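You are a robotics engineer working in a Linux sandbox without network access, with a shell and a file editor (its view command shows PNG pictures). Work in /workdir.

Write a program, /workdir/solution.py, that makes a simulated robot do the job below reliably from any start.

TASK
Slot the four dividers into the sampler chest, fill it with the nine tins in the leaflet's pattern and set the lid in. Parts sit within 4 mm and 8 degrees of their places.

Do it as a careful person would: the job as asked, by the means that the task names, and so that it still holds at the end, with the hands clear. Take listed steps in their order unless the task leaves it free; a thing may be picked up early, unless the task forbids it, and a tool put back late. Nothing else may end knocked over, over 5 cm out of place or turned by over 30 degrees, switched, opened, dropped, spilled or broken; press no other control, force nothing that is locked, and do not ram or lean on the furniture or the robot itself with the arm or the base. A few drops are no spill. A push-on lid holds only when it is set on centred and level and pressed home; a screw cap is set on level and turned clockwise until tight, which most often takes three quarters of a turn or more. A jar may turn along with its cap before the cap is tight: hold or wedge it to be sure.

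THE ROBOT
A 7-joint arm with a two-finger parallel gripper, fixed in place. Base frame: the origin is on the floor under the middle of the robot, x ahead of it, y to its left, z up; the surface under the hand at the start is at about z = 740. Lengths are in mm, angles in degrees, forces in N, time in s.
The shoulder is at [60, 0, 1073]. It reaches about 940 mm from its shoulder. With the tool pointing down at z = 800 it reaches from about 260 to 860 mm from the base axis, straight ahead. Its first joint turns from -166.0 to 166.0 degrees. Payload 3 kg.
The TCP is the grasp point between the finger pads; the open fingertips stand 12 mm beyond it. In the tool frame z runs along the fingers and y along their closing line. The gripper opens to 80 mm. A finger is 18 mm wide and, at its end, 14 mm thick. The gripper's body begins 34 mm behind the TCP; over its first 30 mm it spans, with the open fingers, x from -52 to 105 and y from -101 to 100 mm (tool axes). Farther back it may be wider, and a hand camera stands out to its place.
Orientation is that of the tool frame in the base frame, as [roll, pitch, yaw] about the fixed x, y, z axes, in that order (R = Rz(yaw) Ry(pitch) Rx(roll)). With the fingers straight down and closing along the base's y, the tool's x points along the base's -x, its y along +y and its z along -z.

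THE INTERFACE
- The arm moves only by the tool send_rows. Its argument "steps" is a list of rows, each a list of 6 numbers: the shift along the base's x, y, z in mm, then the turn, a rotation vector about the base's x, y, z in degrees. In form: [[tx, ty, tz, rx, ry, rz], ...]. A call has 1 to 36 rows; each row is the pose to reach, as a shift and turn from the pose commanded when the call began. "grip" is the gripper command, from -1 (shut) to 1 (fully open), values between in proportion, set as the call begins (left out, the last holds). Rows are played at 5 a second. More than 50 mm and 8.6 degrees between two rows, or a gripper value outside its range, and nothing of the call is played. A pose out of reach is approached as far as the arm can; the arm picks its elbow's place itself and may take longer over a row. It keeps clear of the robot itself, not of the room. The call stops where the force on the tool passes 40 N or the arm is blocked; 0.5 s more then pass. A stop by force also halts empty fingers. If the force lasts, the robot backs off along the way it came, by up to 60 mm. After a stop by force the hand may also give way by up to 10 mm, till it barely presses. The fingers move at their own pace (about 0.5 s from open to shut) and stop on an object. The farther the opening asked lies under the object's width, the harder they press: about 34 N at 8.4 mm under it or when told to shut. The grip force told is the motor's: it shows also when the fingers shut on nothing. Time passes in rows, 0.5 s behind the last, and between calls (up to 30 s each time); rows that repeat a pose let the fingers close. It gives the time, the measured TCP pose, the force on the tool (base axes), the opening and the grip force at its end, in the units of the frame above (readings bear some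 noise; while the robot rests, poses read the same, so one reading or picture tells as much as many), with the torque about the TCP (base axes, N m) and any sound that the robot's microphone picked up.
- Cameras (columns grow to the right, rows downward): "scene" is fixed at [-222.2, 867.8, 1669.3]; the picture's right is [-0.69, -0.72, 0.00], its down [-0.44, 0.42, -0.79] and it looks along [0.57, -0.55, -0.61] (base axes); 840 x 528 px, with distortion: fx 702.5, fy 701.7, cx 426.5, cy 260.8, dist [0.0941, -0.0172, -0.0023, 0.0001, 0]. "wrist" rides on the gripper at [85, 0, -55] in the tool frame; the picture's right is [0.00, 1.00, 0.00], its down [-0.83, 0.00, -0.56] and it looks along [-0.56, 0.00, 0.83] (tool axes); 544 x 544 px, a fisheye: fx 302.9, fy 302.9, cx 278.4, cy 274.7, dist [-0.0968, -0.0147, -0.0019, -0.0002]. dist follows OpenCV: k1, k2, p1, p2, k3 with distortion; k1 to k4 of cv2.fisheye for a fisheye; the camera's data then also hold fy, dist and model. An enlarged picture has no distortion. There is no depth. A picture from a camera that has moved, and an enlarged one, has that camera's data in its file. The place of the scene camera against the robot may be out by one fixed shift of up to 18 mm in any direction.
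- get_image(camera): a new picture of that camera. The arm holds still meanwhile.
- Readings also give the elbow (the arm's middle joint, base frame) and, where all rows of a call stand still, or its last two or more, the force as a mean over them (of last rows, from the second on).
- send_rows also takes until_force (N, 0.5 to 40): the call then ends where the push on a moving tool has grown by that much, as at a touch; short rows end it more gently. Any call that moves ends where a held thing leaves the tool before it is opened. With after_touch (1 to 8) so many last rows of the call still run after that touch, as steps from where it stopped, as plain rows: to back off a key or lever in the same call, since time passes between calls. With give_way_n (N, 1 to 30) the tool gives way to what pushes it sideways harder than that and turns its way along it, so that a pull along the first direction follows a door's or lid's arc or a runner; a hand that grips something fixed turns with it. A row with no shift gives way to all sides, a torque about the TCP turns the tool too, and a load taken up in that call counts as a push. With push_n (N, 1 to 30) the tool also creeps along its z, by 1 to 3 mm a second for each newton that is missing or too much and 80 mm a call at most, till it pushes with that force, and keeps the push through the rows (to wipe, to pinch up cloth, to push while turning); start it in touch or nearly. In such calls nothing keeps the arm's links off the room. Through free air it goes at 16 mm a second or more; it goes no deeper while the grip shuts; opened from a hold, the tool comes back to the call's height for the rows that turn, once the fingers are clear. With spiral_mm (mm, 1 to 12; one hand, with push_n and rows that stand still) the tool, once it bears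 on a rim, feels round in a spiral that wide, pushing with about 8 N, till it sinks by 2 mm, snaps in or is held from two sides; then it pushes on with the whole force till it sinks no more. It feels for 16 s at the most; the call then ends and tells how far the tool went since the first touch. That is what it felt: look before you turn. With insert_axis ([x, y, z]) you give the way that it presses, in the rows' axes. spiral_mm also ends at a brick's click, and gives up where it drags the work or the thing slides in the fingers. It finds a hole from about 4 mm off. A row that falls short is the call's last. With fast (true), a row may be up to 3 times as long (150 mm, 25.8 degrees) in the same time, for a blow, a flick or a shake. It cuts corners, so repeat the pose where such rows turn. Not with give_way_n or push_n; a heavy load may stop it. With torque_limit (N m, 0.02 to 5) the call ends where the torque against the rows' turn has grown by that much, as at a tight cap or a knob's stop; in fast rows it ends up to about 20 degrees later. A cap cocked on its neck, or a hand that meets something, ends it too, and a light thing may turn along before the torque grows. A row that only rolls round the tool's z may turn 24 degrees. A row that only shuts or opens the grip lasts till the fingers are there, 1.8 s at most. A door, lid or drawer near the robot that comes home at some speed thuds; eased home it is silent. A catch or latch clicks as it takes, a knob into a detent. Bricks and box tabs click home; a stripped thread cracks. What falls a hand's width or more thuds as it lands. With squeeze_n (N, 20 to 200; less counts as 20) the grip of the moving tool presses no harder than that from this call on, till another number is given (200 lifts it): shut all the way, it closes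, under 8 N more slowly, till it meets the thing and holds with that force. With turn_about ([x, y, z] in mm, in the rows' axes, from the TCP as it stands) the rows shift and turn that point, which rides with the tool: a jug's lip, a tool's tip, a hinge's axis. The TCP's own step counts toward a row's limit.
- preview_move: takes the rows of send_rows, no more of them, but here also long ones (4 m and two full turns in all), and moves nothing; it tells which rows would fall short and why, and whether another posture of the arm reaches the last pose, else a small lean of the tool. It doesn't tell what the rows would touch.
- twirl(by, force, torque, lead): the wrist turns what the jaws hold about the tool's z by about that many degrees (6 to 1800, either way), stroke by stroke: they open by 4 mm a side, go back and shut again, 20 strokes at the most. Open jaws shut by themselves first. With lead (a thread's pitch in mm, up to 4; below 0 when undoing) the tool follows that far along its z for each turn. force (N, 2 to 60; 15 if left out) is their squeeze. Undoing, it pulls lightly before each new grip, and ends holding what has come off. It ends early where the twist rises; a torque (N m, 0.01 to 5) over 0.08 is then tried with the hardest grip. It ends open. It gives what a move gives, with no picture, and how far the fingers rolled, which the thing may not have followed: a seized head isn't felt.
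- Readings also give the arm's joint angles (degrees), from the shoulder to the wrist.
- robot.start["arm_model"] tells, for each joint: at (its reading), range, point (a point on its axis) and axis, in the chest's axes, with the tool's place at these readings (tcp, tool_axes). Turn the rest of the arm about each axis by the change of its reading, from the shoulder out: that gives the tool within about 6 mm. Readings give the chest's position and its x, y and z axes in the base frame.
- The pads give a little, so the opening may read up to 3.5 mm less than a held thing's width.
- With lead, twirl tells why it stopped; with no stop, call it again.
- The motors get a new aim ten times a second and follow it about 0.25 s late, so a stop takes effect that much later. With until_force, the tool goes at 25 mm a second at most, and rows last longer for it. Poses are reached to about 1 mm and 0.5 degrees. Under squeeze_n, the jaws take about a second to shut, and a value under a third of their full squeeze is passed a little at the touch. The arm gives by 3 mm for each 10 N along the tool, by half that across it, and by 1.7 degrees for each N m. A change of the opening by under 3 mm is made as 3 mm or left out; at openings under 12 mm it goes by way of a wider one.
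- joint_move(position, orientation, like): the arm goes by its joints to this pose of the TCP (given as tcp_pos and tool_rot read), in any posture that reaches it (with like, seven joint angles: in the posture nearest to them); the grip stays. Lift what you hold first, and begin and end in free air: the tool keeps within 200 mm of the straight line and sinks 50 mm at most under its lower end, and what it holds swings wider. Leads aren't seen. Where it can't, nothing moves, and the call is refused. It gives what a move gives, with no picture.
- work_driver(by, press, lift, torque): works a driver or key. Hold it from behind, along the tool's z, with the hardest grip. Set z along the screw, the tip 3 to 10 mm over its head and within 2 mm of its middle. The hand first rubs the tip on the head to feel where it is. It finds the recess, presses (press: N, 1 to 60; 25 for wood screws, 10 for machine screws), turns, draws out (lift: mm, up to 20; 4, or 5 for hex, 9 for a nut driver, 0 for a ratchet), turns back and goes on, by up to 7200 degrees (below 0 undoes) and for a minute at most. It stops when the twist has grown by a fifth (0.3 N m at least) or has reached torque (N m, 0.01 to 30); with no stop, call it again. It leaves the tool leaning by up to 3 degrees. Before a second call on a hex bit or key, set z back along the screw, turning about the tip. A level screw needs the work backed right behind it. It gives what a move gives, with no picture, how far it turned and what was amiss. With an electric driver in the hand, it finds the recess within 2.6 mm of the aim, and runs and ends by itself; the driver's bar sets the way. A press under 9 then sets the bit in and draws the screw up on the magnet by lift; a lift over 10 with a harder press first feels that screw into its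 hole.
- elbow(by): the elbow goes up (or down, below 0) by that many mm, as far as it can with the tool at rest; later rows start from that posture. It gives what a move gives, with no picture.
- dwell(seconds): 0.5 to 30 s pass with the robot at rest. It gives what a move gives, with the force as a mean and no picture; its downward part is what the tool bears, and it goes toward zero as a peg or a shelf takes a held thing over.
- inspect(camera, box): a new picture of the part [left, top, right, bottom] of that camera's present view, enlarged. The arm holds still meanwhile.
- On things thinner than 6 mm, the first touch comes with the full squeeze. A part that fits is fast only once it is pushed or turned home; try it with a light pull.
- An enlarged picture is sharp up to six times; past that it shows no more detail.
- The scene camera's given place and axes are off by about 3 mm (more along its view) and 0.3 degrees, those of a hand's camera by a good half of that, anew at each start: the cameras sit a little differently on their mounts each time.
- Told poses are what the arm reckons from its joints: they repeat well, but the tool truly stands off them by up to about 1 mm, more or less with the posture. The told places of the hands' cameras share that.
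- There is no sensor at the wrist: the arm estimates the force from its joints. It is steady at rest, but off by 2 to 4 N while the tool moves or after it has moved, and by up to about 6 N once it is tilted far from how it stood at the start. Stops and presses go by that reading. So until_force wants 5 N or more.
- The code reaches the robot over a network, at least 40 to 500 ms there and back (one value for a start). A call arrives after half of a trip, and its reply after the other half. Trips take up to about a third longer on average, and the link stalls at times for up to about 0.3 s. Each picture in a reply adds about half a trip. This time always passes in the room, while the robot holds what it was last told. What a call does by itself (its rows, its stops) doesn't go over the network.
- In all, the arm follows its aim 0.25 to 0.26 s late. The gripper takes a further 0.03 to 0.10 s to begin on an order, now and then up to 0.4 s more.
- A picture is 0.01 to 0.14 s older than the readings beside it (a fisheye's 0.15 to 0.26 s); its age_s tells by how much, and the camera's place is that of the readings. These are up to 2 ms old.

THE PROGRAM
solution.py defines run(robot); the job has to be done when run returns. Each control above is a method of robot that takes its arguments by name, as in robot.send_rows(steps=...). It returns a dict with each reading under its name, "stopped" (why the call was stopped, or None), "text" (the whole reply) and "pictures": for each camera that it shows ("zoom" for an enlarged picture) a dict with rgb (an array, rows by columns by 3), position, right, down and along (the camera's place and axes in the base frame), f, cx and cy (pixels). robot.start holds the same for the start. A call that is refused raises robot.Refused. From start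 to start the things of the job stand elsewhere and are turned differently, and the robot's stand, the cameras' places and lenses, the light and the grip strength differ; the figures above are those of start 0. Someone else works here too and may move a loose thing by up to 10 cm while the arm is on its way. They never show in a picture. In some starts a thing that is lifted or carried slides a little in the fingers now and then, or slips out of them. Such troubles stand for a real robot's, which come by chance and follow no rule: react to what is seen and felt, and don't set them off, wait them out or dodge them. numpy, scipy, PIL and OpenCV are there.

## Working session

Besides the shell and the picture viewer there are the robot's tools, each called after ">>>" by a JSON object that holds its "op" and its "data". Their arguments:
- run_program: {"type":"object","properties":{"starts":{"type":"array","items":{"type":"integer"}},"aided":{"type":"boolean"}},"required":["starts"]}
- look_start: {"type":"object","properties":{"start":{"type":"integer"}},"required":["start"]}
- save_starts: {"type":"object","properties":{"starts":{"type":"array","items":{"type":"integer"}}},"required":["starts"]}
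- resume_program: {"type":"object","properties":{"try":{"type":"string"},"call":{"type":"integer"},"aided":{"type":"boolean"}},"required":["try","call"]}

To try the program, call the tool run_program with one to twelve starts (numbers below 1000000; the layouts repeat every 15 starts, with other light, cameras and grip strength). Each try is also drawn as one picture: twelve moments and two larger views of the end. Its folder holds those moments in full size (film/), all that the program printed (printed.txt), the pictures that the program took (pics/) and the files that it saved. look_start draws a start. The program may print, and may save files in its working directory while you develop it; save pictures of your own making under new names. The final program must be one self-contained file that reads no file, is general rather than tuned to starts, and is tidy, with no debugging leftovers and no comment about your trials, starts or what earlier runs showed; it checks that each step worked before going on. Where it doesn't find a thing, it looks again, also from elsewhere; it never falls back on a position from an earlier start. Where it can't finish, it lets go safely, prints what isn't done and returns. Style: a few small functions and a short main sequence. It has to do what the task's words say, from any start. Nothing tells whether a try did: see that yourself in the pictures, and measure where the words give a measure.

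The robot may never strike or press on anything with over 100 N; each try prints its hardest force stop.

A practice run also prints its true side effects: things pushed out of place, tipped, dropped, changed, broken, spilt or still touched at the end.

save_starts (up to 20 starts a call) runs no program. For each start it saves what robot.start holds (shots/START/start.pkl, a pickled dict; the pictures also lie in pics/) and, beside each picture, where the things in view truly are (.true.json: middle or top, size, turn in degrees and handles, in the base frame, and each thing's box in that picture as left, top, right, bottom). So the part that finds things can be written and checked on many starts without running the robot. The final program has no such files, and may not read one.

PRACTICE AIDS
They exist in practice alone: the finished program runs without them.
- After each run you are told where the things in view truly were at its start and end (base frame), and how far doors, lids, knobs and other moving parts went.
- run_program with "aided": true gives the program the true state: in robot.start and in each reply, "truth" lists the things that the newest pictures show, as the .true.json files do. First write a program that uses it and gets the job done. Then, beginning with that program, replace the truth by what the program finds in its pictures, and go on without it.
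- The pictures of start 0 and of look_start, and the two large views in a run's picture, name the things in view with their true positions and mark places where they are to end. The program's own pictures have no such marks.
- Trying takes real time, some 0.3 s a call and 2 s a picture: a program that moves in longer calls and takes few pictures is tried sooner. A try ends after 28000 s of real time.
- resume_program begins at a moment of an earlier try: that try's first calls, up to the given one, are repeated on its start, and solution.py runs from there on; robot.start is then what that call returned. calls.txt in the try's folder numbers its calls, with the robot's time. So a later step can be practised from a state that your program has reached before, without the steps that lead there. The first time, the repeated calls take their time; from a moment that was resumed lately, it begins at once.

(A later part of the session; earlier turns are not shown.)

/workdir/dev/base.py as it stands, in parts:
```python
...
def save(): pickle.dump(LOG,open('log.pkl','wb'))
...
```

```bash
cd /workdir; cat runs/003_start0/printed.txt; ls runs/003_start0 runs/003_start0/pics | head -80; python3 -c "
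import pickle
from PIL import Image
L=pickle.load(open('runs/003_start0/log.pkl','rb'))
for g in range(0,len(L),12):
    M=Image.new('RGB',(544*4,544*3))
    for k,l in enumerate(L[g:g+12]): M.paste(Image.fromarray(l[3]['rgb']),(k%4*544,k//4*544))
    M.save(f'/tmp/a{g//12}.png'); print([l[0] for l in L[g:g+12]])
"
```

```text
go [674.2 210.8 950. ] err [ 0.33 -0.43  0.4 ] [ 0.07  0.21 -0.2 ] F [0.2, -1.9, 0.7] gap 80.0 t 2.5  [19.1, 24.7, -0.2, 102.8, 0.3, 52.7, 10.8]
go [674.2 210.8 950. ] err [-0.57 -0.13  0.2 ] [-0.16 -0.33  0.3 ] F [0.5, -2.2, -0.2] gap 80.0 t 3.8  [19.3, 24.4, -0.3, 103.3, -0.2, 52.0, 10.8]
top8 [135   3 424 224] 126.9 271.8 271.8 0.42 times; it has an f, cx and cy of its own
part0 [332   3 430  96] 282.0 -61.0 604.6 0.93 times; it has an f, cx and cy of its own
part1 [333  57 429 164] 653.9 -69.2 802.0 2.16 times; it has an f, cx and cy of its own
part2 [328 131 428 231] 1153.0 -192.9 710.4 3.81 times; it has an f, cx and cy of its own
part3 [224   0 335  76] 571.2 267.2 1015.7 1.89 times; it has an f, cx and cy of its own
part4 [224  54 335 152] 940.3 267.0 954.9 3.10 times; it has an f, cx and cy of its own
part5 [224 128 334 226] 1314.7 268.9 741.8 4.34 times; it has an f, cx and cy of its own
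part6 [129   2 228  94] 280.2 600.7 600.7 0.93 times; it has an f, cx and cy of its own
part7 [129  57 225 162] 664.8 613.6 811.4 2.19 times; it has an f, cx and cy of its own
part8 [130 130 229 229] 1166.3 738.2 721.7 3.85 times; it has an f, cx and cy of its own
go [590. 199. 880.] err [-0.1  0.2 -0.4] [ 0.21 -0.07 -0.3 ] F [2.2, -0.4, 1.0] gap 80.0 t 9.5  [20.2, 19.2, 0.4, 124.1, 0.0, 36.6, 12.8]
go [590. 199. 880.] err [0.2 0.2 0.2] [-0.25  0.37  0.3 ] F [1.8, -0.5, 0.3] gap 80.0 t 10.9  [20.3, 19.3, 0.4, 123.5, -0.3, 37.6, 12.6]
low8 [ 80 101 478 379] 243.6 270.1 333.1 0.80 times; it has an f, cx and cy of its own
groove8 [209 341 257 371] 2029.4 594.7 -301.9 6.70 times; it has an f, cx and cy of its own
go [590. 199. 950.] err [ 0.4 -0.3 -0.5] [ 0.1   0.01 -0.2 ] F [1.1, -1.1, 0.0] gap 80.0 t 13.3  [20.0, 11.8, 0.5, 122.4, -0.1, 45.7, 12.8]
go [578.2 283.2 950. ] err [ 0.13 -0.07 -0.1 ] [0.2  0.03 0.1 ] F [1.0, -2.5, 0.0] gap 80.0 t 16.5  [15.7, 15.9, 13.5, 117.1, -4.7, 47.5, -66.3]
go [578.2 283.2 950. ] err [0.03 0.03 0.3 ] [ 0.31 -0.06 -0.1 ] F [1.7, -2.9, 0.1] gap 80.0 t 17.9  [15.7, 15.8, 13.4, 117.2, -4.6, 47.4, -66.2]
top98 [152   0 404 239] 126.9 271.8 271.8 0.42 times; it has an f, cx and cy of its own
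go [590. 199. 880.] err [-0.5  0.2 -0.9] [-0.14  0.28  0.1 ] F [-0.4, -0.6, 0.6] gap 80.0 t 20.0  [10.2, 19.6, 10.4, 123.7, -5.7, 37.4, -73.5]
go [590. 199. 880.] err [-0.1  0.3  1.2] [-0.17 -0.23  0.  ] F [-0.2, -0.4, 0.4] gap 80.0 t 21.4  [10.3, 19.3, 10.3, 124.0, -6.0, 37.0, -73.2]
low98 [101  69 456 389] 257.2 271.5 365.9 0.85 times; it has an f, cx and cy of its own
groove98 [221 355 266 381] 2029.4 521.6 -389.4 6.70 times; it has an f, cx and cy of its own
go [590. 199. 950.] err [-0.2 -0.2  0.3] [-0.17 -0.23  0.  ] F [-0.1, -0.6, -0.3] gap 80.0 t 23.8  [9.3, 11.9, 11.5, 122.6, -3.6, 45.7, -74.9]
go [505.8 187.2 950. ] err [ 0.77  0.23 -0.7 ] [-0.31  0.06  0.2 ] F [2.2, -1.2, 1.2] gap 80.0 t 26.9  [4.7, -0.3, 18.1, 138.8, -0.2, 41.6, -165.2]
go [505.8 187.2 950. ] err [-0.13 -0.27  0.2 ] [ 0.38  0.15 -0.  ] F [0.2, 0.1, 0.7] gap 80.0 t 28.3  [4.7, -0.7, 18.0, 139.1, 0.9, 41.5, -166.0]
top188 [135   3 423 224] 126.9 271.8 271.8 0.42 times; it has an f, cx and cy of its own
go [590. 199. 880.] err [-0.1  0.1 -0.8] [-0.31  0.06 -0.5 ] F [0.5, -0.5, 0.3] gap 80.0 t 30.5  [7.7, 19.7, 12.9, 123.8, -7.5, 37.3, -161.7]
go [590. 199. 880.] err [-0.4 -0.1  0.5] [-0.18 -0.13 -0.  ] F [0.6, -1.8, 0.9] gap 80.0 t 31.8  [7.6, 19.5, 13.0, 124.0, -7.5, 37.2, -162.2]
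low188 [ 78  99 476 378] 241.2 275.9 336.0 0.80 times; it has an f, cx and cy of its own
go [590. 199. 950.] err [-0.4 -0.1  0.3] [ 0.18  0.13 -0.  ] F [0.9, -1.0, -0.3] gap 80.0 t 33.8  [6.0, 12.1, 14.8, 122.4, -4.0, 46.0, -164.7]
go [590. 199. 950.] err [ 0.5  0.  -0.1] [0.1  0.17 0.3 ] F [0.7, -1.2, 0.1] gap 80.0 t 37.8  [17.2, 11.9, 3.4, 122.2, -0.8, 45.9, -39.2]
go [590. 199. 950.] err [ 0.   0.1 -0.2] [-0.07  0.27 -0.3 ] F [1.8, -0.8, 0.6] gap 80.0 t 41.0  [25.1, 12.0, -4.7, 122.1, 1.4, 46.2, 49.9]
go [601.8 114.8 950. ] err [ 0.37 -0.53  0.5 ] [-0.01  0.1  -0.1 ] F [1.1, -1.5, -0.4] gap 80.0 t 43.1  [24.1, 10.2, -12.4, 124.9, 3.0, 45.2, 91.9]
go [601.8 114.8 950. ] err [-0.63  0.27 -0.7 ] [-0.11  0.09  0.1 ] F [1.7, -1.6, -0.5] gap 80.0 t 44.5  [24.2, 10.2, -12.3, 125.1, 2.9, 45.1, 91.9]
top-82 [153   0 406 241] 126.9 271.8 271.8 0.42 times; it has an f, cx and cy of its own
go [590. 199. 880.] err [ 0.4  0.5 -0.3] [ 0.01 -0.1   0.3 ] F [0.7, -1.2, -0.7] gap 80.0 t 46.8  [31.3, 19.5, -10.7, 123.9, 5.8, 37.0, 98.3]
go [590. 199. 880.] err [-0.3 -0.3  1.2] [ 0.01 -0.1   0.2 ] F [1.1, -1.1, -0.4] gap 80.0 t 48.2  [31.3, 19.3, -10.7, 124.1, 5.8, 37.0, 98.3]
low-82 [100  68 457 388] 252.7 271.5 367.4 0.83 times; it has an f, cx and cy of its own
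go [590. 199. 950.] err [-0.2  0.2 -0.5] [ 0.01 -0.1  -0.3 ] F [0.9, -0.9, -0.3] gap 80.0 t 50.2  [32.0, 12.0, -11.7, 122.5, 3.4, 45.7, 100.5]
go [517. 431. 900.] err [0.5 0.3 0. ] [-0.1  0.1  0. ] F [1.8, -0.3, 0.6] gap 80.0 t 53.2  [37.3, 25.9, 6.4, 109.4, -3.9, 45.0, 47.8]
go [517. 431. 900.] err [-0.1 -0.4  0. ] [-0.1  0.1  0.1] F [1.0, -1.0, 0.4] gap 80.0 t 54.5  [37.3, 25.8, 6.4, 109.6, -4.0, 44.9, 47.8]
rack-2 [116 100 442 336] 345.1 270.3 376.6 1.14 times; it has an f, cx and cy of its own
notch [282 283 355 335] 2029.4 -9.1 32.4 6.70 times; it has an f, cx and cy of its own
end [333 261 429 333] 1400.4 -256.9 152.7 4.62 times; it has an f, cx and cy of its own
end [335 202 433 287] 1331.9 -253.3 428.6 4.40 times; it has an f, cx and cy of its own
go [517. 431. 900.] err [ 0.5 -0.5 -0.1] [ 0.2  -0.01  0.  ] F [-0.1, -3.4, -1.2] gap 80.0 t 59.7  [23.0, 27.5, 21.7, 109.4, -13.7, 45.5, -35.9]
go [517. 431. 900.] err [-0.8  0.8 -0.1] [ 0.2  -0.01 -0.2 ] F [0.5, -2.8, -0.5] gap 80.0 t 61.1  [23.1, 27.5, 21.7, 109.5, -13.7, 45.4, -35.6]
rack88 [132  74 420 347] 374.7 278.5 411.1 1.24 times; it has an f, cx and cy of its own
go [680. 440. 880.] err [ 0.3 -0.3 -0.2] [-0.03  0.5   0.1 ] F [1.5, 0.2, -0.1] gap 80.0 t 64.2  [29.0, 52.0, 9.6, 67.9, -8.4, 61.2, -1.1]
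lid [136 187 399 353] 546.8 299.1 282.4 1.81 times; it has an f, cx and cy of its own
knob [240 275 298 319] 2029.4 336.1 120.0 6.70 times; it has an f, cx and cy of its own
go [680.3 439.7 929.8] err [0.4 0.2 1.1] [-0.2 -0.5 -0.2] F [0.7, -1.4, 0.0] gap 80.0 t 67.3  [33.6, 47.6, 2.8, 67.5, -2.8, 64.7, 36.9]
go [ 581. -112.  930.] err [-0.6 -0.7 -0.4] [0.17 0.15 0.4 ] F [0.4, -2.2, 0.4] gap 80.0 t 71.1  [1.4, 9.2, -13.7, 130.0, 3.6, 41.3, 7.8]
go [ 581. -112.  860.] err [ 0.2  0.3 -0.4] [-0.01  0.22 -0.1 ] F [1.0, -1.1, 0.3] gap 80.0 t 72.7  [0.6, 17.8, -12.2, 130.7, 6.9, 32.3, 6.2]
tin [198 188 356 338] 973.1 276.8 314.0 3.21 times; it has an f, cx and cy of its own
runs/003_start0:
calls.txt
film
film.png
log.pkl
pics
printed.txt
solution.py

runs/003_start0/pics:
000_scene.json
000_scene.png
000_wrist.json
000_wrist.png
003_wrist.json
003_wrist.png
004_zoom.json
004_zoom.png
005_zoom.json
005_zoom.png
006_zoom.json
006_zoom.png
008_zoom.json
008_zoom.png
009_zoom.json
009_zoom.png
010_zoom.json
010_zoom.png
011_zoom.json
011_zoom.png
012_zoom.json
012_zoom.png
013_zoom.json
013_zoom.png
014_zoom.json
014_zoom.png
018_wrist.json
018_wrist.png
019_zoom.json
019_zoom.png
020_zoom.json
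020_zoom.png
025_wrist.json
025_wrist.png
026_zoom.json
026_zoom.png
029_wrist.json
029_wrist.png
031_zoom.json
031_zoom.png
032_zoom.json
032_zoom.png
037_wrist.json
037_wrist.png
038_zoom.json
038_zoom.png
041_wrist.json
041_wrist.png
043_zoom.json
043_zoom.png
051_wrist.json
051_wrist.png
052_zoom.json
052_zoom.png
056_wrist.json
056_wrist.png
057_zoom.json
057_zoom.png
062_wrist.json
062_wrist.png
063_zoom.json
063_zoom.png
064_zoom.json
064_zoom.png
065_zoom.json
065_zoom.png
066_zoom.json
066_zoom.png
070_wrist.json
070_wrist.png
['top8', 'top8', 'part0', 'part1', 'part2', 'part3', 'part4', 'part5', 'part6', 'part7', 'part8', 'low8']
['low8', 'groove8', 'top98', 'top98', 'low98', 'low98', 'groove98', 'top188', 'top188', 'low188', 'low188', 'top-82']
['top-82', 'low-82', 'low-82', 'rack-2', 'rack-2', 'notch', 'end', 'end', 'rack88', 'rack88', 'lid', 'lid']
['knob', 'tin', 'tin']
```

View /tmp/a0.png

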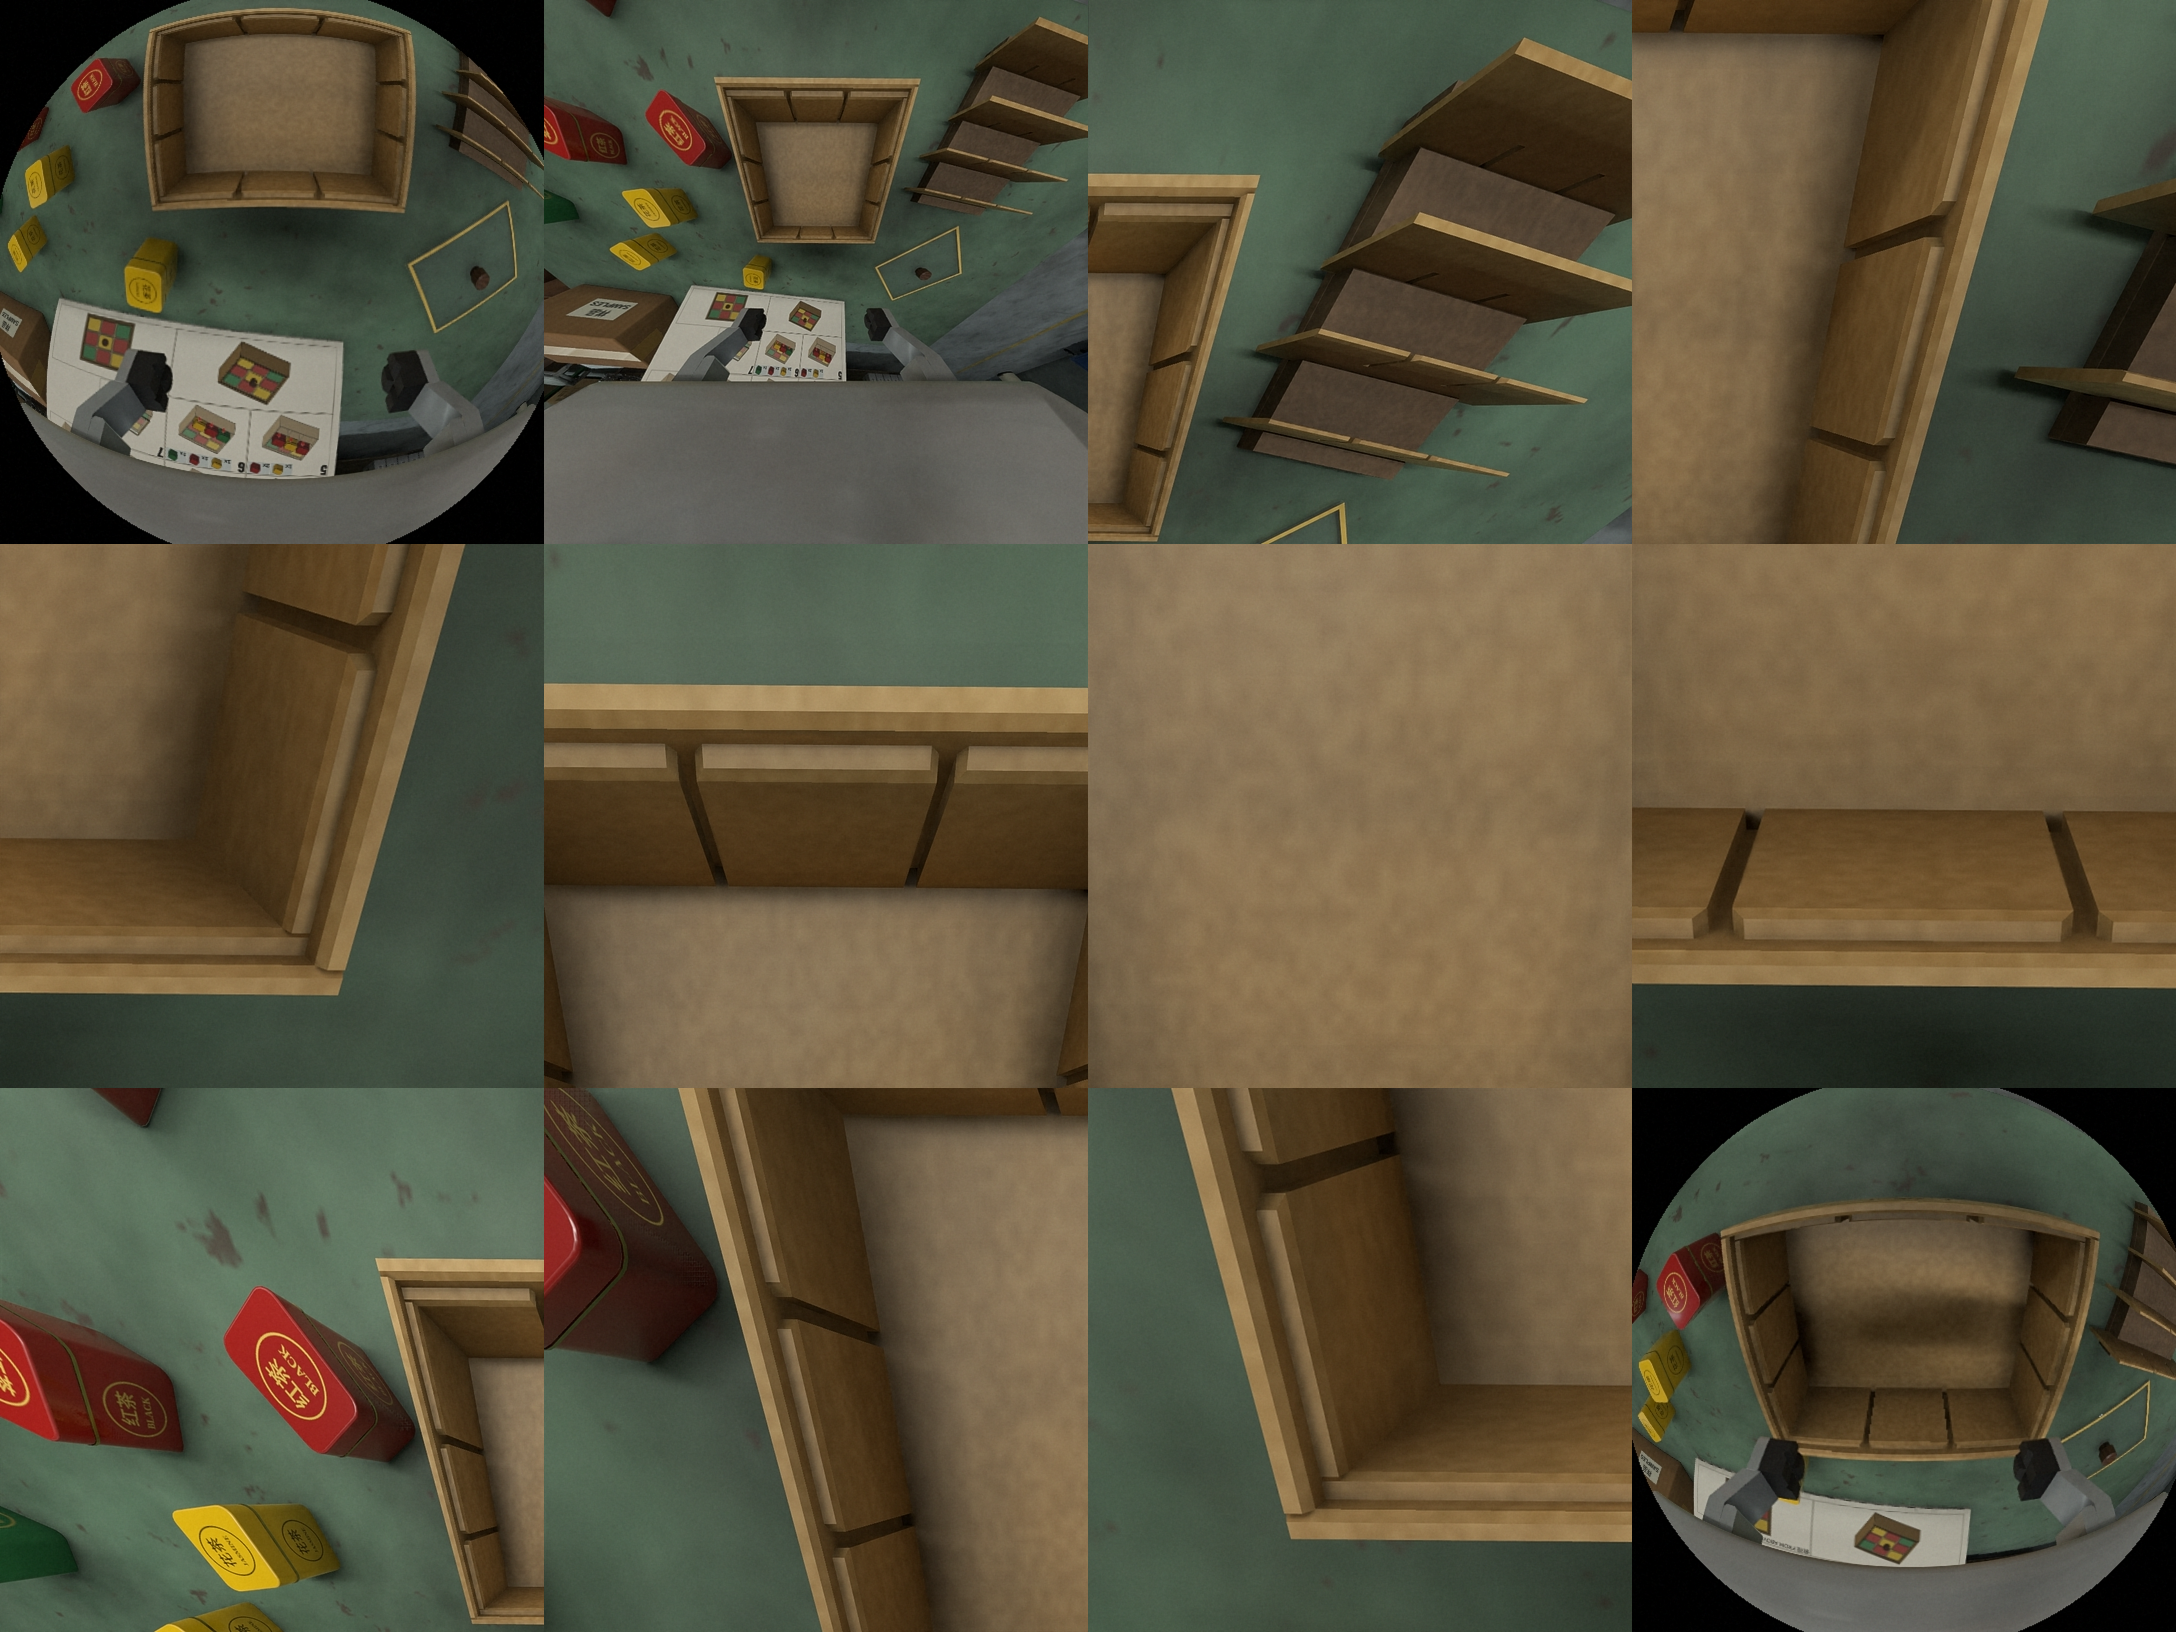

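```bash
cd /workdir; python3 -c "
import pickle
from PIL import Image
L=pickle.load(open('runs/003_start0/log.pkl','rb'))
M=Image.new('RGB',(544*3,544*3))
for k,i in enumerate([13,29,30,31,33,35,36,37,38]): M.paste(Image.fromarray(L[i][3]['rgb']),(k%3*544,k//3*544))
M.save('/tmp/a.png')
"
```

```text
(no output)
```

View /tmp/a.png

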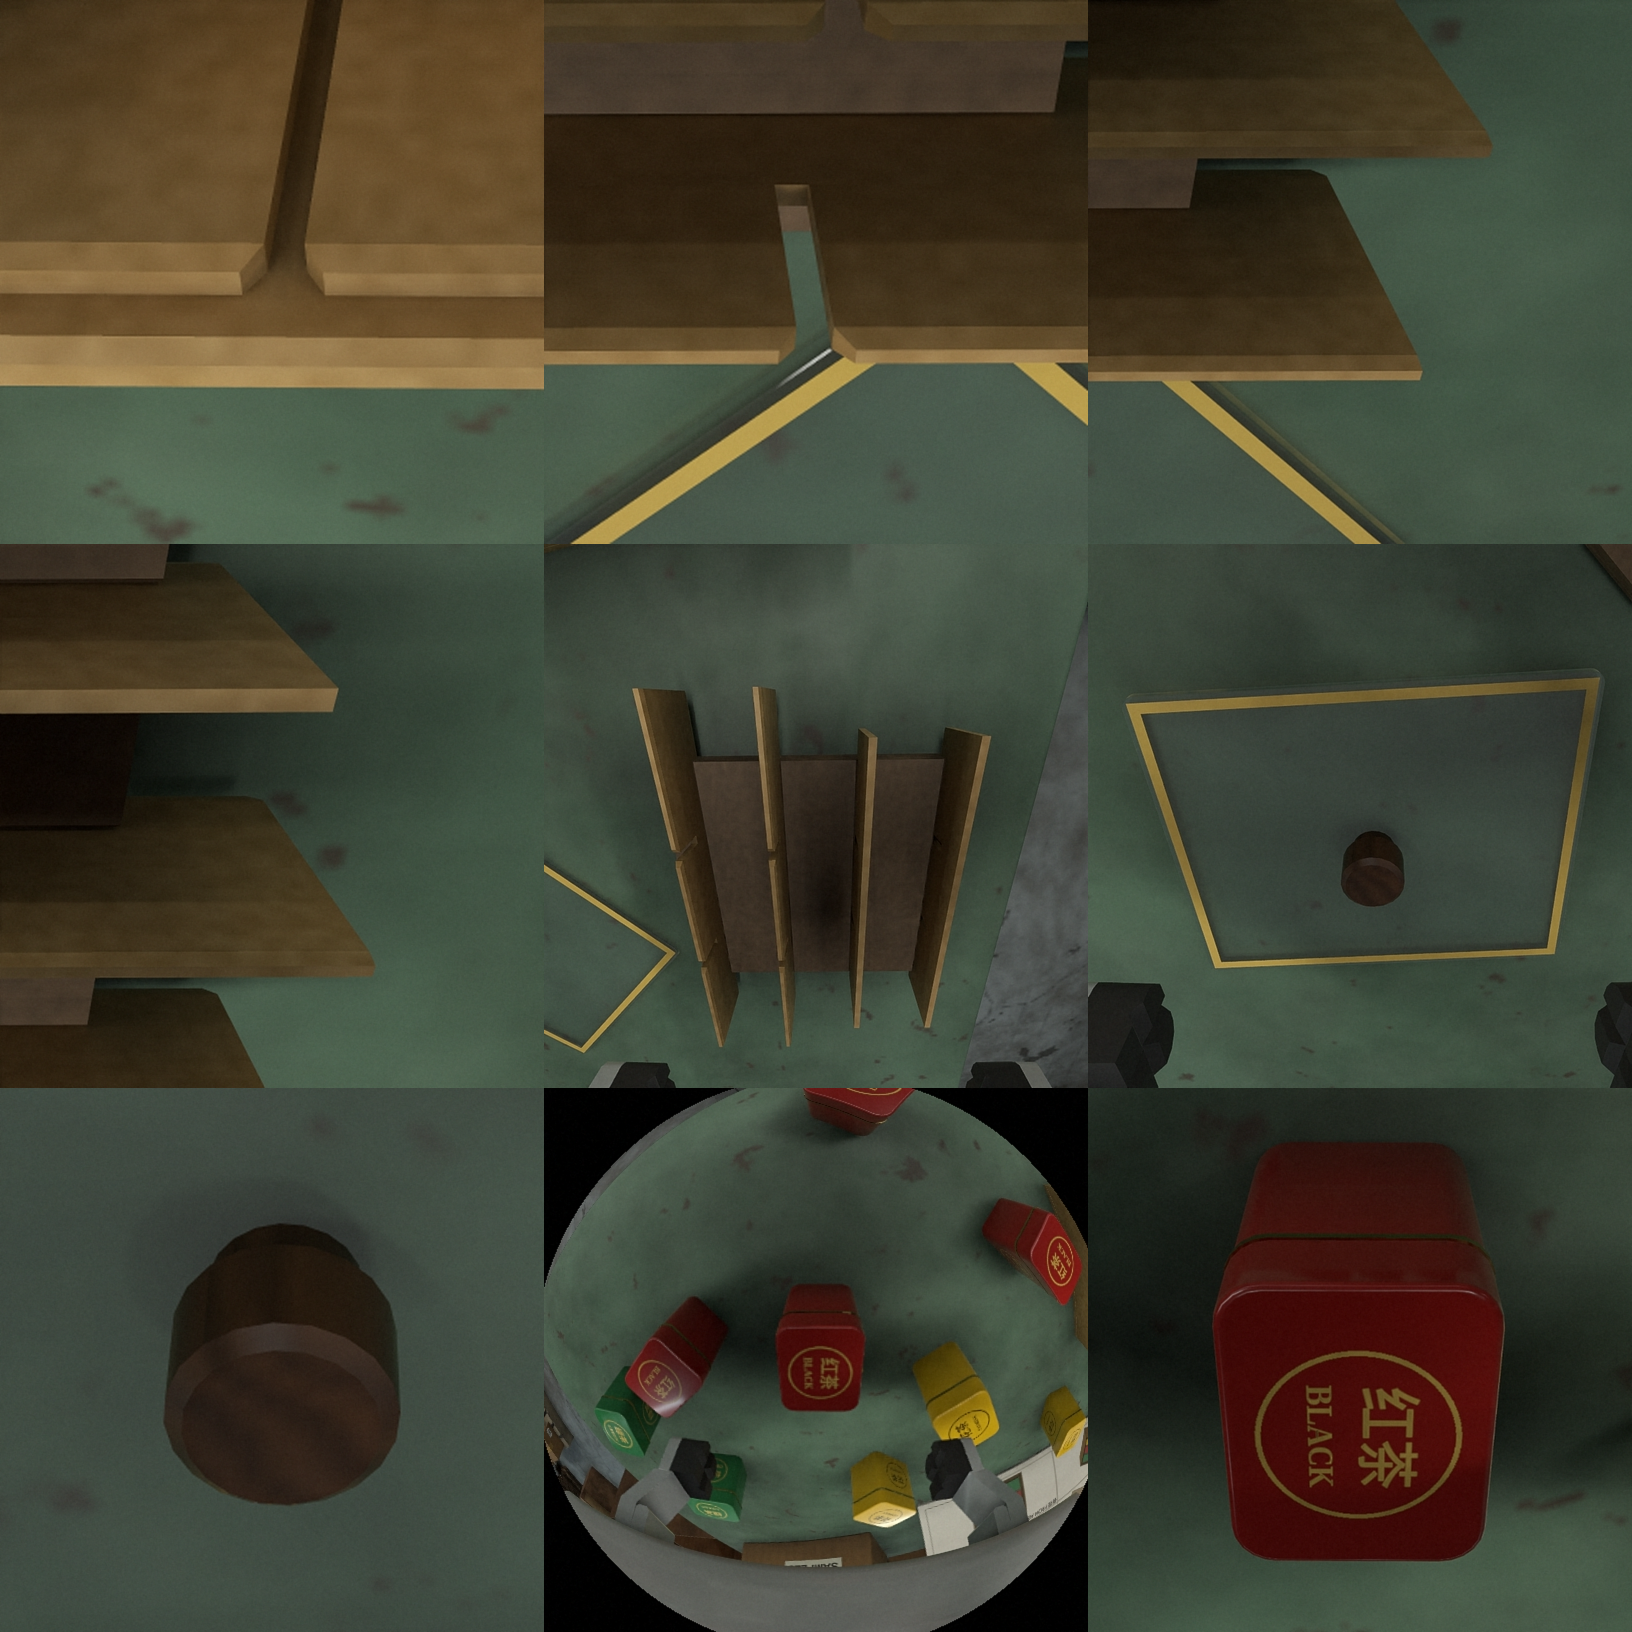

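```bash
cd /workdir; cat > dev/v0.py <<'E'
import numpy as np, cv2, pickle
from scipy.spatial.transform import Rotation as Rot
from scipy.optimize import least_squares
from scipy.ndimage import gaussian_filter1d
def pose(x=0,y=0,z=0,yaw=0,pitch=0,roll=0):
    T=np.eye(4); T[:3,:3]=Rot.from_euler('ZYX',[yaw,pitch,roll],degrees=True).as_matrix(); T[:3,3]=x,y,z; return T
def apply(T,P): return np.asarray(P,float)@T[:3,:3].T+T[:3,3]
class View:
    def __init__(s,p):
        s.p=p; s.rgb=p['rgb']; s.told=np.eye(4)
        s.told[:3,:3]=Rot.from_matrix(np.array([p['right'],p['down'],p['along']]).T).as_matrix(); s.told[:3,3]=p['position']; s.fix=np.eye(4)
        s.log=np.log(s.rgb.astype(np.float32)+8)
    def project(s,P,fix=None):
        q=apply(np.linalg.inv(s.told@(s.fix if fix is None else fix)),P); p=s.p
        xy=q[...,:2]/np.maximum(q[...,2:],1e-3)
        if p.get('model')=='fisheye':
            r=np.maximum(np.hypot(xy[...,0],xy[...,1]),1e-9); t=np.arctan(r); k=p['dist']
            xy=xy*(t*(1+k[0]*t**2+k[1]*t**4+k[2]*t**6+k[3]*t**8)/r)[...,None]
        elif 'dist' in p:
            k=p['dist'];x,y=xy[...,0],xy[...,1];r2=x*x+y*y;g=1+k[0]*r2+k[1]*r2**2+k[4]*r2**3
            xy=np.stack([x*g+2*k[2]*x*y+k[3]*(r2+2*x*x),y*g+k[2]*(r2+2*y*y)+2*k[3]*x*y],-1)
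        return xy*[p['f'],p.get('fy',p['f'])]+[p['cx'],p['cy']]
    def sample(s,im,uv):
        uv=uv.astype(np.float32); return cv2.remap(im,uv[...,0],uv[...,1],cv2.INTER_LINEAR)
    def ortho(s,T,x,y,res):
        X,Y=np.meshgrid(np.arange(x[0],x[1],res),np.arange(y[0],y[1],res))
        return s.sample(s.rgb,s.project(apply(T,np.stack([X,Y,0*X],-1))))
def outline(a,b,z,sign=1,step=4,trim=6):
    P=[];N=[]
    for s in(-1,1):
        for x in np.arange(-a/2+trim,a/2-trim+.01,step): P.append([x,s*b/2,z]);N.append([0,s*sign,0])
        for y in np.arange(-b/2+trim,b/2-trim+.01,step): P.append([s*a/2,y,z]);N.append([s*sign,0,0])
    return np.array(P,float),np.array(N,float)
def measure(v,T,P,N,reach,ch=(1,0,0)):
    t=np.linspace(-reach,reach,41)
    uv=v.project(apply(T,P[:,None]+t[:,None]*N[:,None]))
    pr=v.sample(v.log,uv)@np.array(ch,np.float32)
    g=-gaussian_filter1d(pr,1.5,axis=1,order=1,mode='nearest')
    k=np.clip(g.argmax(1),1,39); i=np.arange(len(P))
    a,b,c=g[i,k-1],g[i,k],g[i,k+1]
    d=t[k]+np.clip((a-c)/(2*(a-2*b+c)-1e-9),-1,1)*(t[1]-t[0])
    ok=(uv.min((1,2))>1)&(uv.max((1,2))<542)&(k>2)&(k<38)&(b>0.008)
    p0=v.project(apply(T,P+d[:,None]*N)); tg=v.project(apply(T,P+d[:,None]*N+0.1*np.cross(N,[0,0,1])))-p0
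    n=np.c_[tg[:,1],-tg[:,0]]; n/=np.linalg.norm(n,axis=1)[:,None]
    return ok,p0,n,d
E
cat > dev/t1.py <<'E'
from v0 import *
L=pickle.load(open('../runs/003_start0/log.pkl','rb'))
V=[View(l[3]) for l in L if l[0][:3] in('low','par','gro') and 'dist' not in l[3]]
tags=[l[0] for l in L if l[0][:3] in('low','par','gro') and 'dist' not in l[3]]
P,N=outline(185,155,72)
x=np.array([590,199,740,-82,0,0,0,0,0,0.])
for reach in(6,3,1.5,1):
    for v in V: v.fix=pose(*x[4:])
    M=[measure(v,pose(*x[:4]),P,N,reach) for v in V]
    def res(x,sep=False):
        r=[((v.project(apply(pose(*x[:4]),P[m[0]]),pose(*x[4:]))-m[1][m[0]])*m[2][m[0]]).sum(1)*150/v.p['f'] for v,m in zip(V,M)]
        return r if sep else np.concatenate(r+[x[4:]*np.array([.3,.3,.3,1,1,1])*0.1])
    x=least_squares(res,x,loss='cauchy',f_scale=reach/5).x
    print(x.round(2))
for t,r in zip(tags,res(x,True)): print(t,len(r),np.median(r).round(2) if len(r) else '',np.median(abs(r)).round(2) if len(r) else '')
pickle.dump(x,open('x.pkl','wb'))
for v in V: v.fix=pose(*x[4:])
import matplotlib; matplotlib.use('Agg'); import matplotlib.pyplot as plt
f,ax=plt.subplots(2,3,figsize=(16,10))
def show(a,tag,z,xr,yr):
    v=V[tags.index(tag)]; a.imshow(v.ortho(pose(*x[:4])@pose(z=z),xr,yr,.1),extent=[xr[0],xr[1],yr[1],yr[0]]); a.set_title(f'{tag} {z}'); a.minorticks_on(); a.grid(alpha=.3)
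show(ax[0,0],'part3',66,(-40,40),(-85,-55))
show(ax[1,0],'part5',66,(-40,40),(55,85))
show(ax[0,1],'groove8',66,(15,45),(58,84))
show(ax[1,1],'groove98',66,(-100,-72),(8,38))
show(ax[0,2],'part5',6,(-40,40),(55,85))
show(ax[1,2],'part5',72,(-40,40),(55,85))
plt.tight_layout();plt.savefig('/tmp/a.png',dpi=95)
E
cd dev; python3 t1.py
```

```text
[ 5.8920e+02  1.9871e+02  7.6800e+02 -8.1790e+01 -4.0000e-02  1.6320e+01
 -2.1750e+01 -1.4000e-01  2.4000e-01  6.0000e-02]
[ 5.8936e+02  1.9863e+02  7.3056e+02 -8.1900e+01  3.2000e-01 -4.8100e+00
  9.1500e+00 -1.0000e-01  1.3000e-01  4.0000e-02]
[ 5.8928e+02  1.9861e+02  7.3532e+02 -8.1860e+01  3.0000e-01 -2.0900e+00
  5.2300e+00 -1.3000e-01  1.5000e-01  7.0000e-02]
[ 5.8930e+02  1.9859e+02  7.2972e+02 -8.1860e+01  3.8000e-01 -5.1600e+00
  9.8700e+00 -1.4000e-01  1.3000e-01  9.0000e-02]
part0 52 0.01 0.1
part1 24 0.06 0.06
part2 29 0.09 0.09
part3 27 0.05 0.05
part4 0  
part5 20 0.17 0.17
part6 63 0.02 0.13
part7 24 0.11 0.11
part8 28 0.16 0.16
low8 148 -0.13 0.19
groove8 13 -0.18 0.18
low98 153 0.07 0.2
groove98 13 -0.01 0.01
low188 140 0.07 0.17
low-82 157 -0.02 0.19Traceback (most recent call last):
  File "/workdir/dev/t1.py", line 18, in <module>
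    import matplotlib; matplotlib.use('Agg'); import matplotlib.pyplot as plt
    ^^^^^^^^^^^^^^^^^
ModuleNotFoundError: No module named 'matplotlib'
```

```bash
cd /workdir/dev; cat >> v0.py <<'E'
def panel(v,T,xr,yr,title='',W=520):
    res=max(xr[1]-xr[0],yr[1]-yr[0])/W
    im=v.ortho(T,xr,yr,res); im=np.ascontiguousarray(np.clip(im*(200/max(np.percentile(im,99),1)),0,255).astype(np.uint8))
    st=1 if res<0.1 else 2 if res<.2 else 5
    for x in range(int(np.ceil(xr[0]/st))*st,int(xr[1]),st):
        u=int(round((x-xr[0])/res)); big=x%(5*st)==0
        cv2.line(im,(u,0),(u,12 if big else 6),(255,255,255))
        if big: cv2.putText(im,str(x),(u-8,24),0,.4,(255,255,255)); im[::4,min(u,im.shape[1]-1)]=(0,255,255)
    for y in range(int(np.ceil(yr[0]/st))*st,int(yr[1]),st):
        u=int(round((y-yr[0])/res)); big=y%(5*st)==0
        cv2.line(im,(0,u),(12 if big else 6,u),(255,255,255))
        if big: cv2.putText(im,str(y),(14,u+4),0,.4,(255,255,255)); im[min(u,im.shape[0]-1),::4]=(0,255,255)
    cv2.putText(im,title,(60,45),0,.5,(255,255,0))
    return im
def sheet(ims,cols=3,out='/tmp/a.png'):
    rows=[ims[i:i+cols] for i in range(0,len(ims),cols)]; w=max(i.shape[1] for i in ims)
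    out_=[]
    for r in rows:
        M=np.zeros((max(i.shape[0] for i in r)+2,(w+2)*cols,3),np.uint8)
        for k,i in enumerate(r): M[:i.shape[0],k*(w+2):k*(w+2)+i.shape[1]]=i
        out_.append(M)
    cv2.imwrite(out,np.vstack(out_)[...,::-1])
E
python3 - <<'E'
s=open('t1.py').read()
s=s.replace("*0.1])","*0.1,[(x[2]-740)*10]])").replace("np.array([.3,.3,.3,1,1,1])","np.array([.3,.3,.3,1,1,1])")
s=s[:s.index('import matplotlib')]+'''
def show(tag,z,xr,yr): return panel(V[tags.index(tag)],pose(*x[:4])@pose(z=z),xr,yr,f'{tag} {z}')
sheet([show('part3',66,(-40,40),(-85,-55)),show('part5',66,(-40,40),(55,85)),show('part5',6,(-40,40),(55,85)),
show('groove8',66,(15,45),(58,84)),show('groove98',66,(-100,-70),(8,38)),show('groove8',72,(15,45),(58,84))])
'''
open('t1.py','w').write(s)
E
python3 t1.py
```

```text
[ 5.8930e+02  1.9865e+02  7.4000e+02 -8.1850e+01  1.2000e-01  7.1000e-01
  1.4200e+00 -1.1000e-01  1.9000e-01  9.0000e-02]
[ 5.8932e+02  1.9865e+02  7.4000e+02 -8.1880e+01  2.5000e-01  4.6000e-01
  1.3400e+00 -1.1000e-01  1.5000e-01  3.0000e-02]
[ 5.8928e+02  1.9863e+02  7.4000e+02 -8.1860e+01  2.8000e-01  5.1000e-01
  1.3500e+00 -1.3000e-01  1.5000e-01  5.0000e-02]
[ 5.8926e+02  1.9862e+02  7.4000e+02 -8.1830e+01  2.7000e-01  5.6000e-01
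  1.3600e+00 -1.5000e-01  1.6000e-01  7.0000e-02]
part0 52 -0.02 0.12
part1 24 0.09 0.09
part2 29 0.1 0.1
part3 27 0.03 0.03
part4 0  
part5 20 0.19 0.19
part6 63 0.04 0.14
part7 24 0.12 0.12
part8 28 0.15 0.15
low8 147 -0.12 0.19
groove8 13 -0.23 0.23
low98 153 0.08 0.2
groove98 13 -0.02 0.02
low188 139 0.05 0.16
low-82 157 -0.01 0.21
```

View /tmp/a.png

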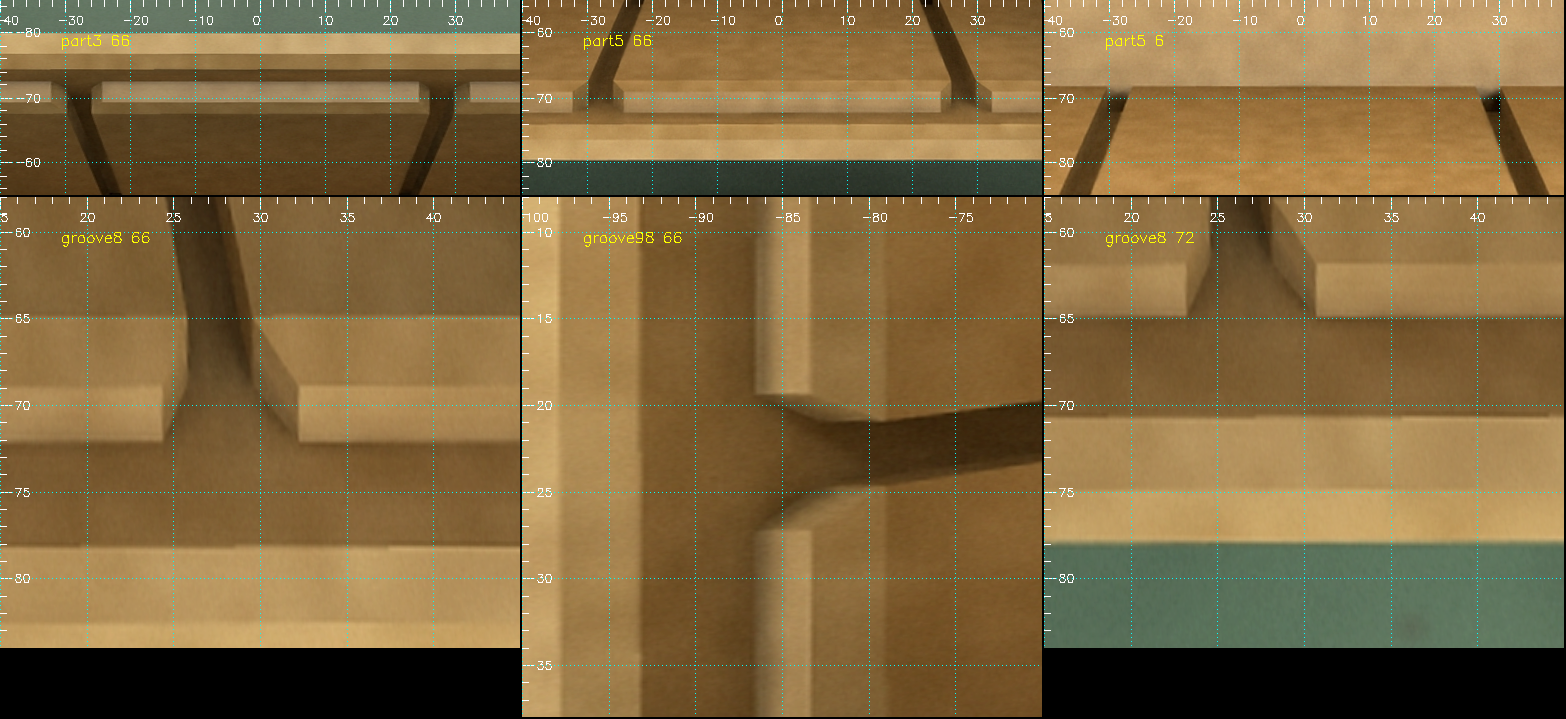

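```bash
cd /workdir/dev; cat > t2.py <<'E'
from v0 import *
L=pickle.load(open('../runs/003_start0/log.pkl','rb'))
x=pickle.load(open('x.pkl','rb'))
V=[View(l[3]) for l in L]
for v in V: v.fix=pose(*x[4:])
sheet([panel(V[33],pose(517,431,800,-92),(-100,100),(-100,100)),panel(V[28],pose(517,431,800,-92),(-100,100),(-100,100)),
panel(V[29],pose(577,429,800,-92,0,90)@pose(z=1.5),(-55,-5),(-45,5)),
panel(V[35],pose(725,471,744,-47),(-100,100),(-100,100)),panel(V[36],pose(725,471,770,-47),(-20,20),(-20,20)),panel(V[38],pose(581,-112,798,-23),(-30,30),(-30,30))])
E
python3 t2.py
```

```text
(no output)
```

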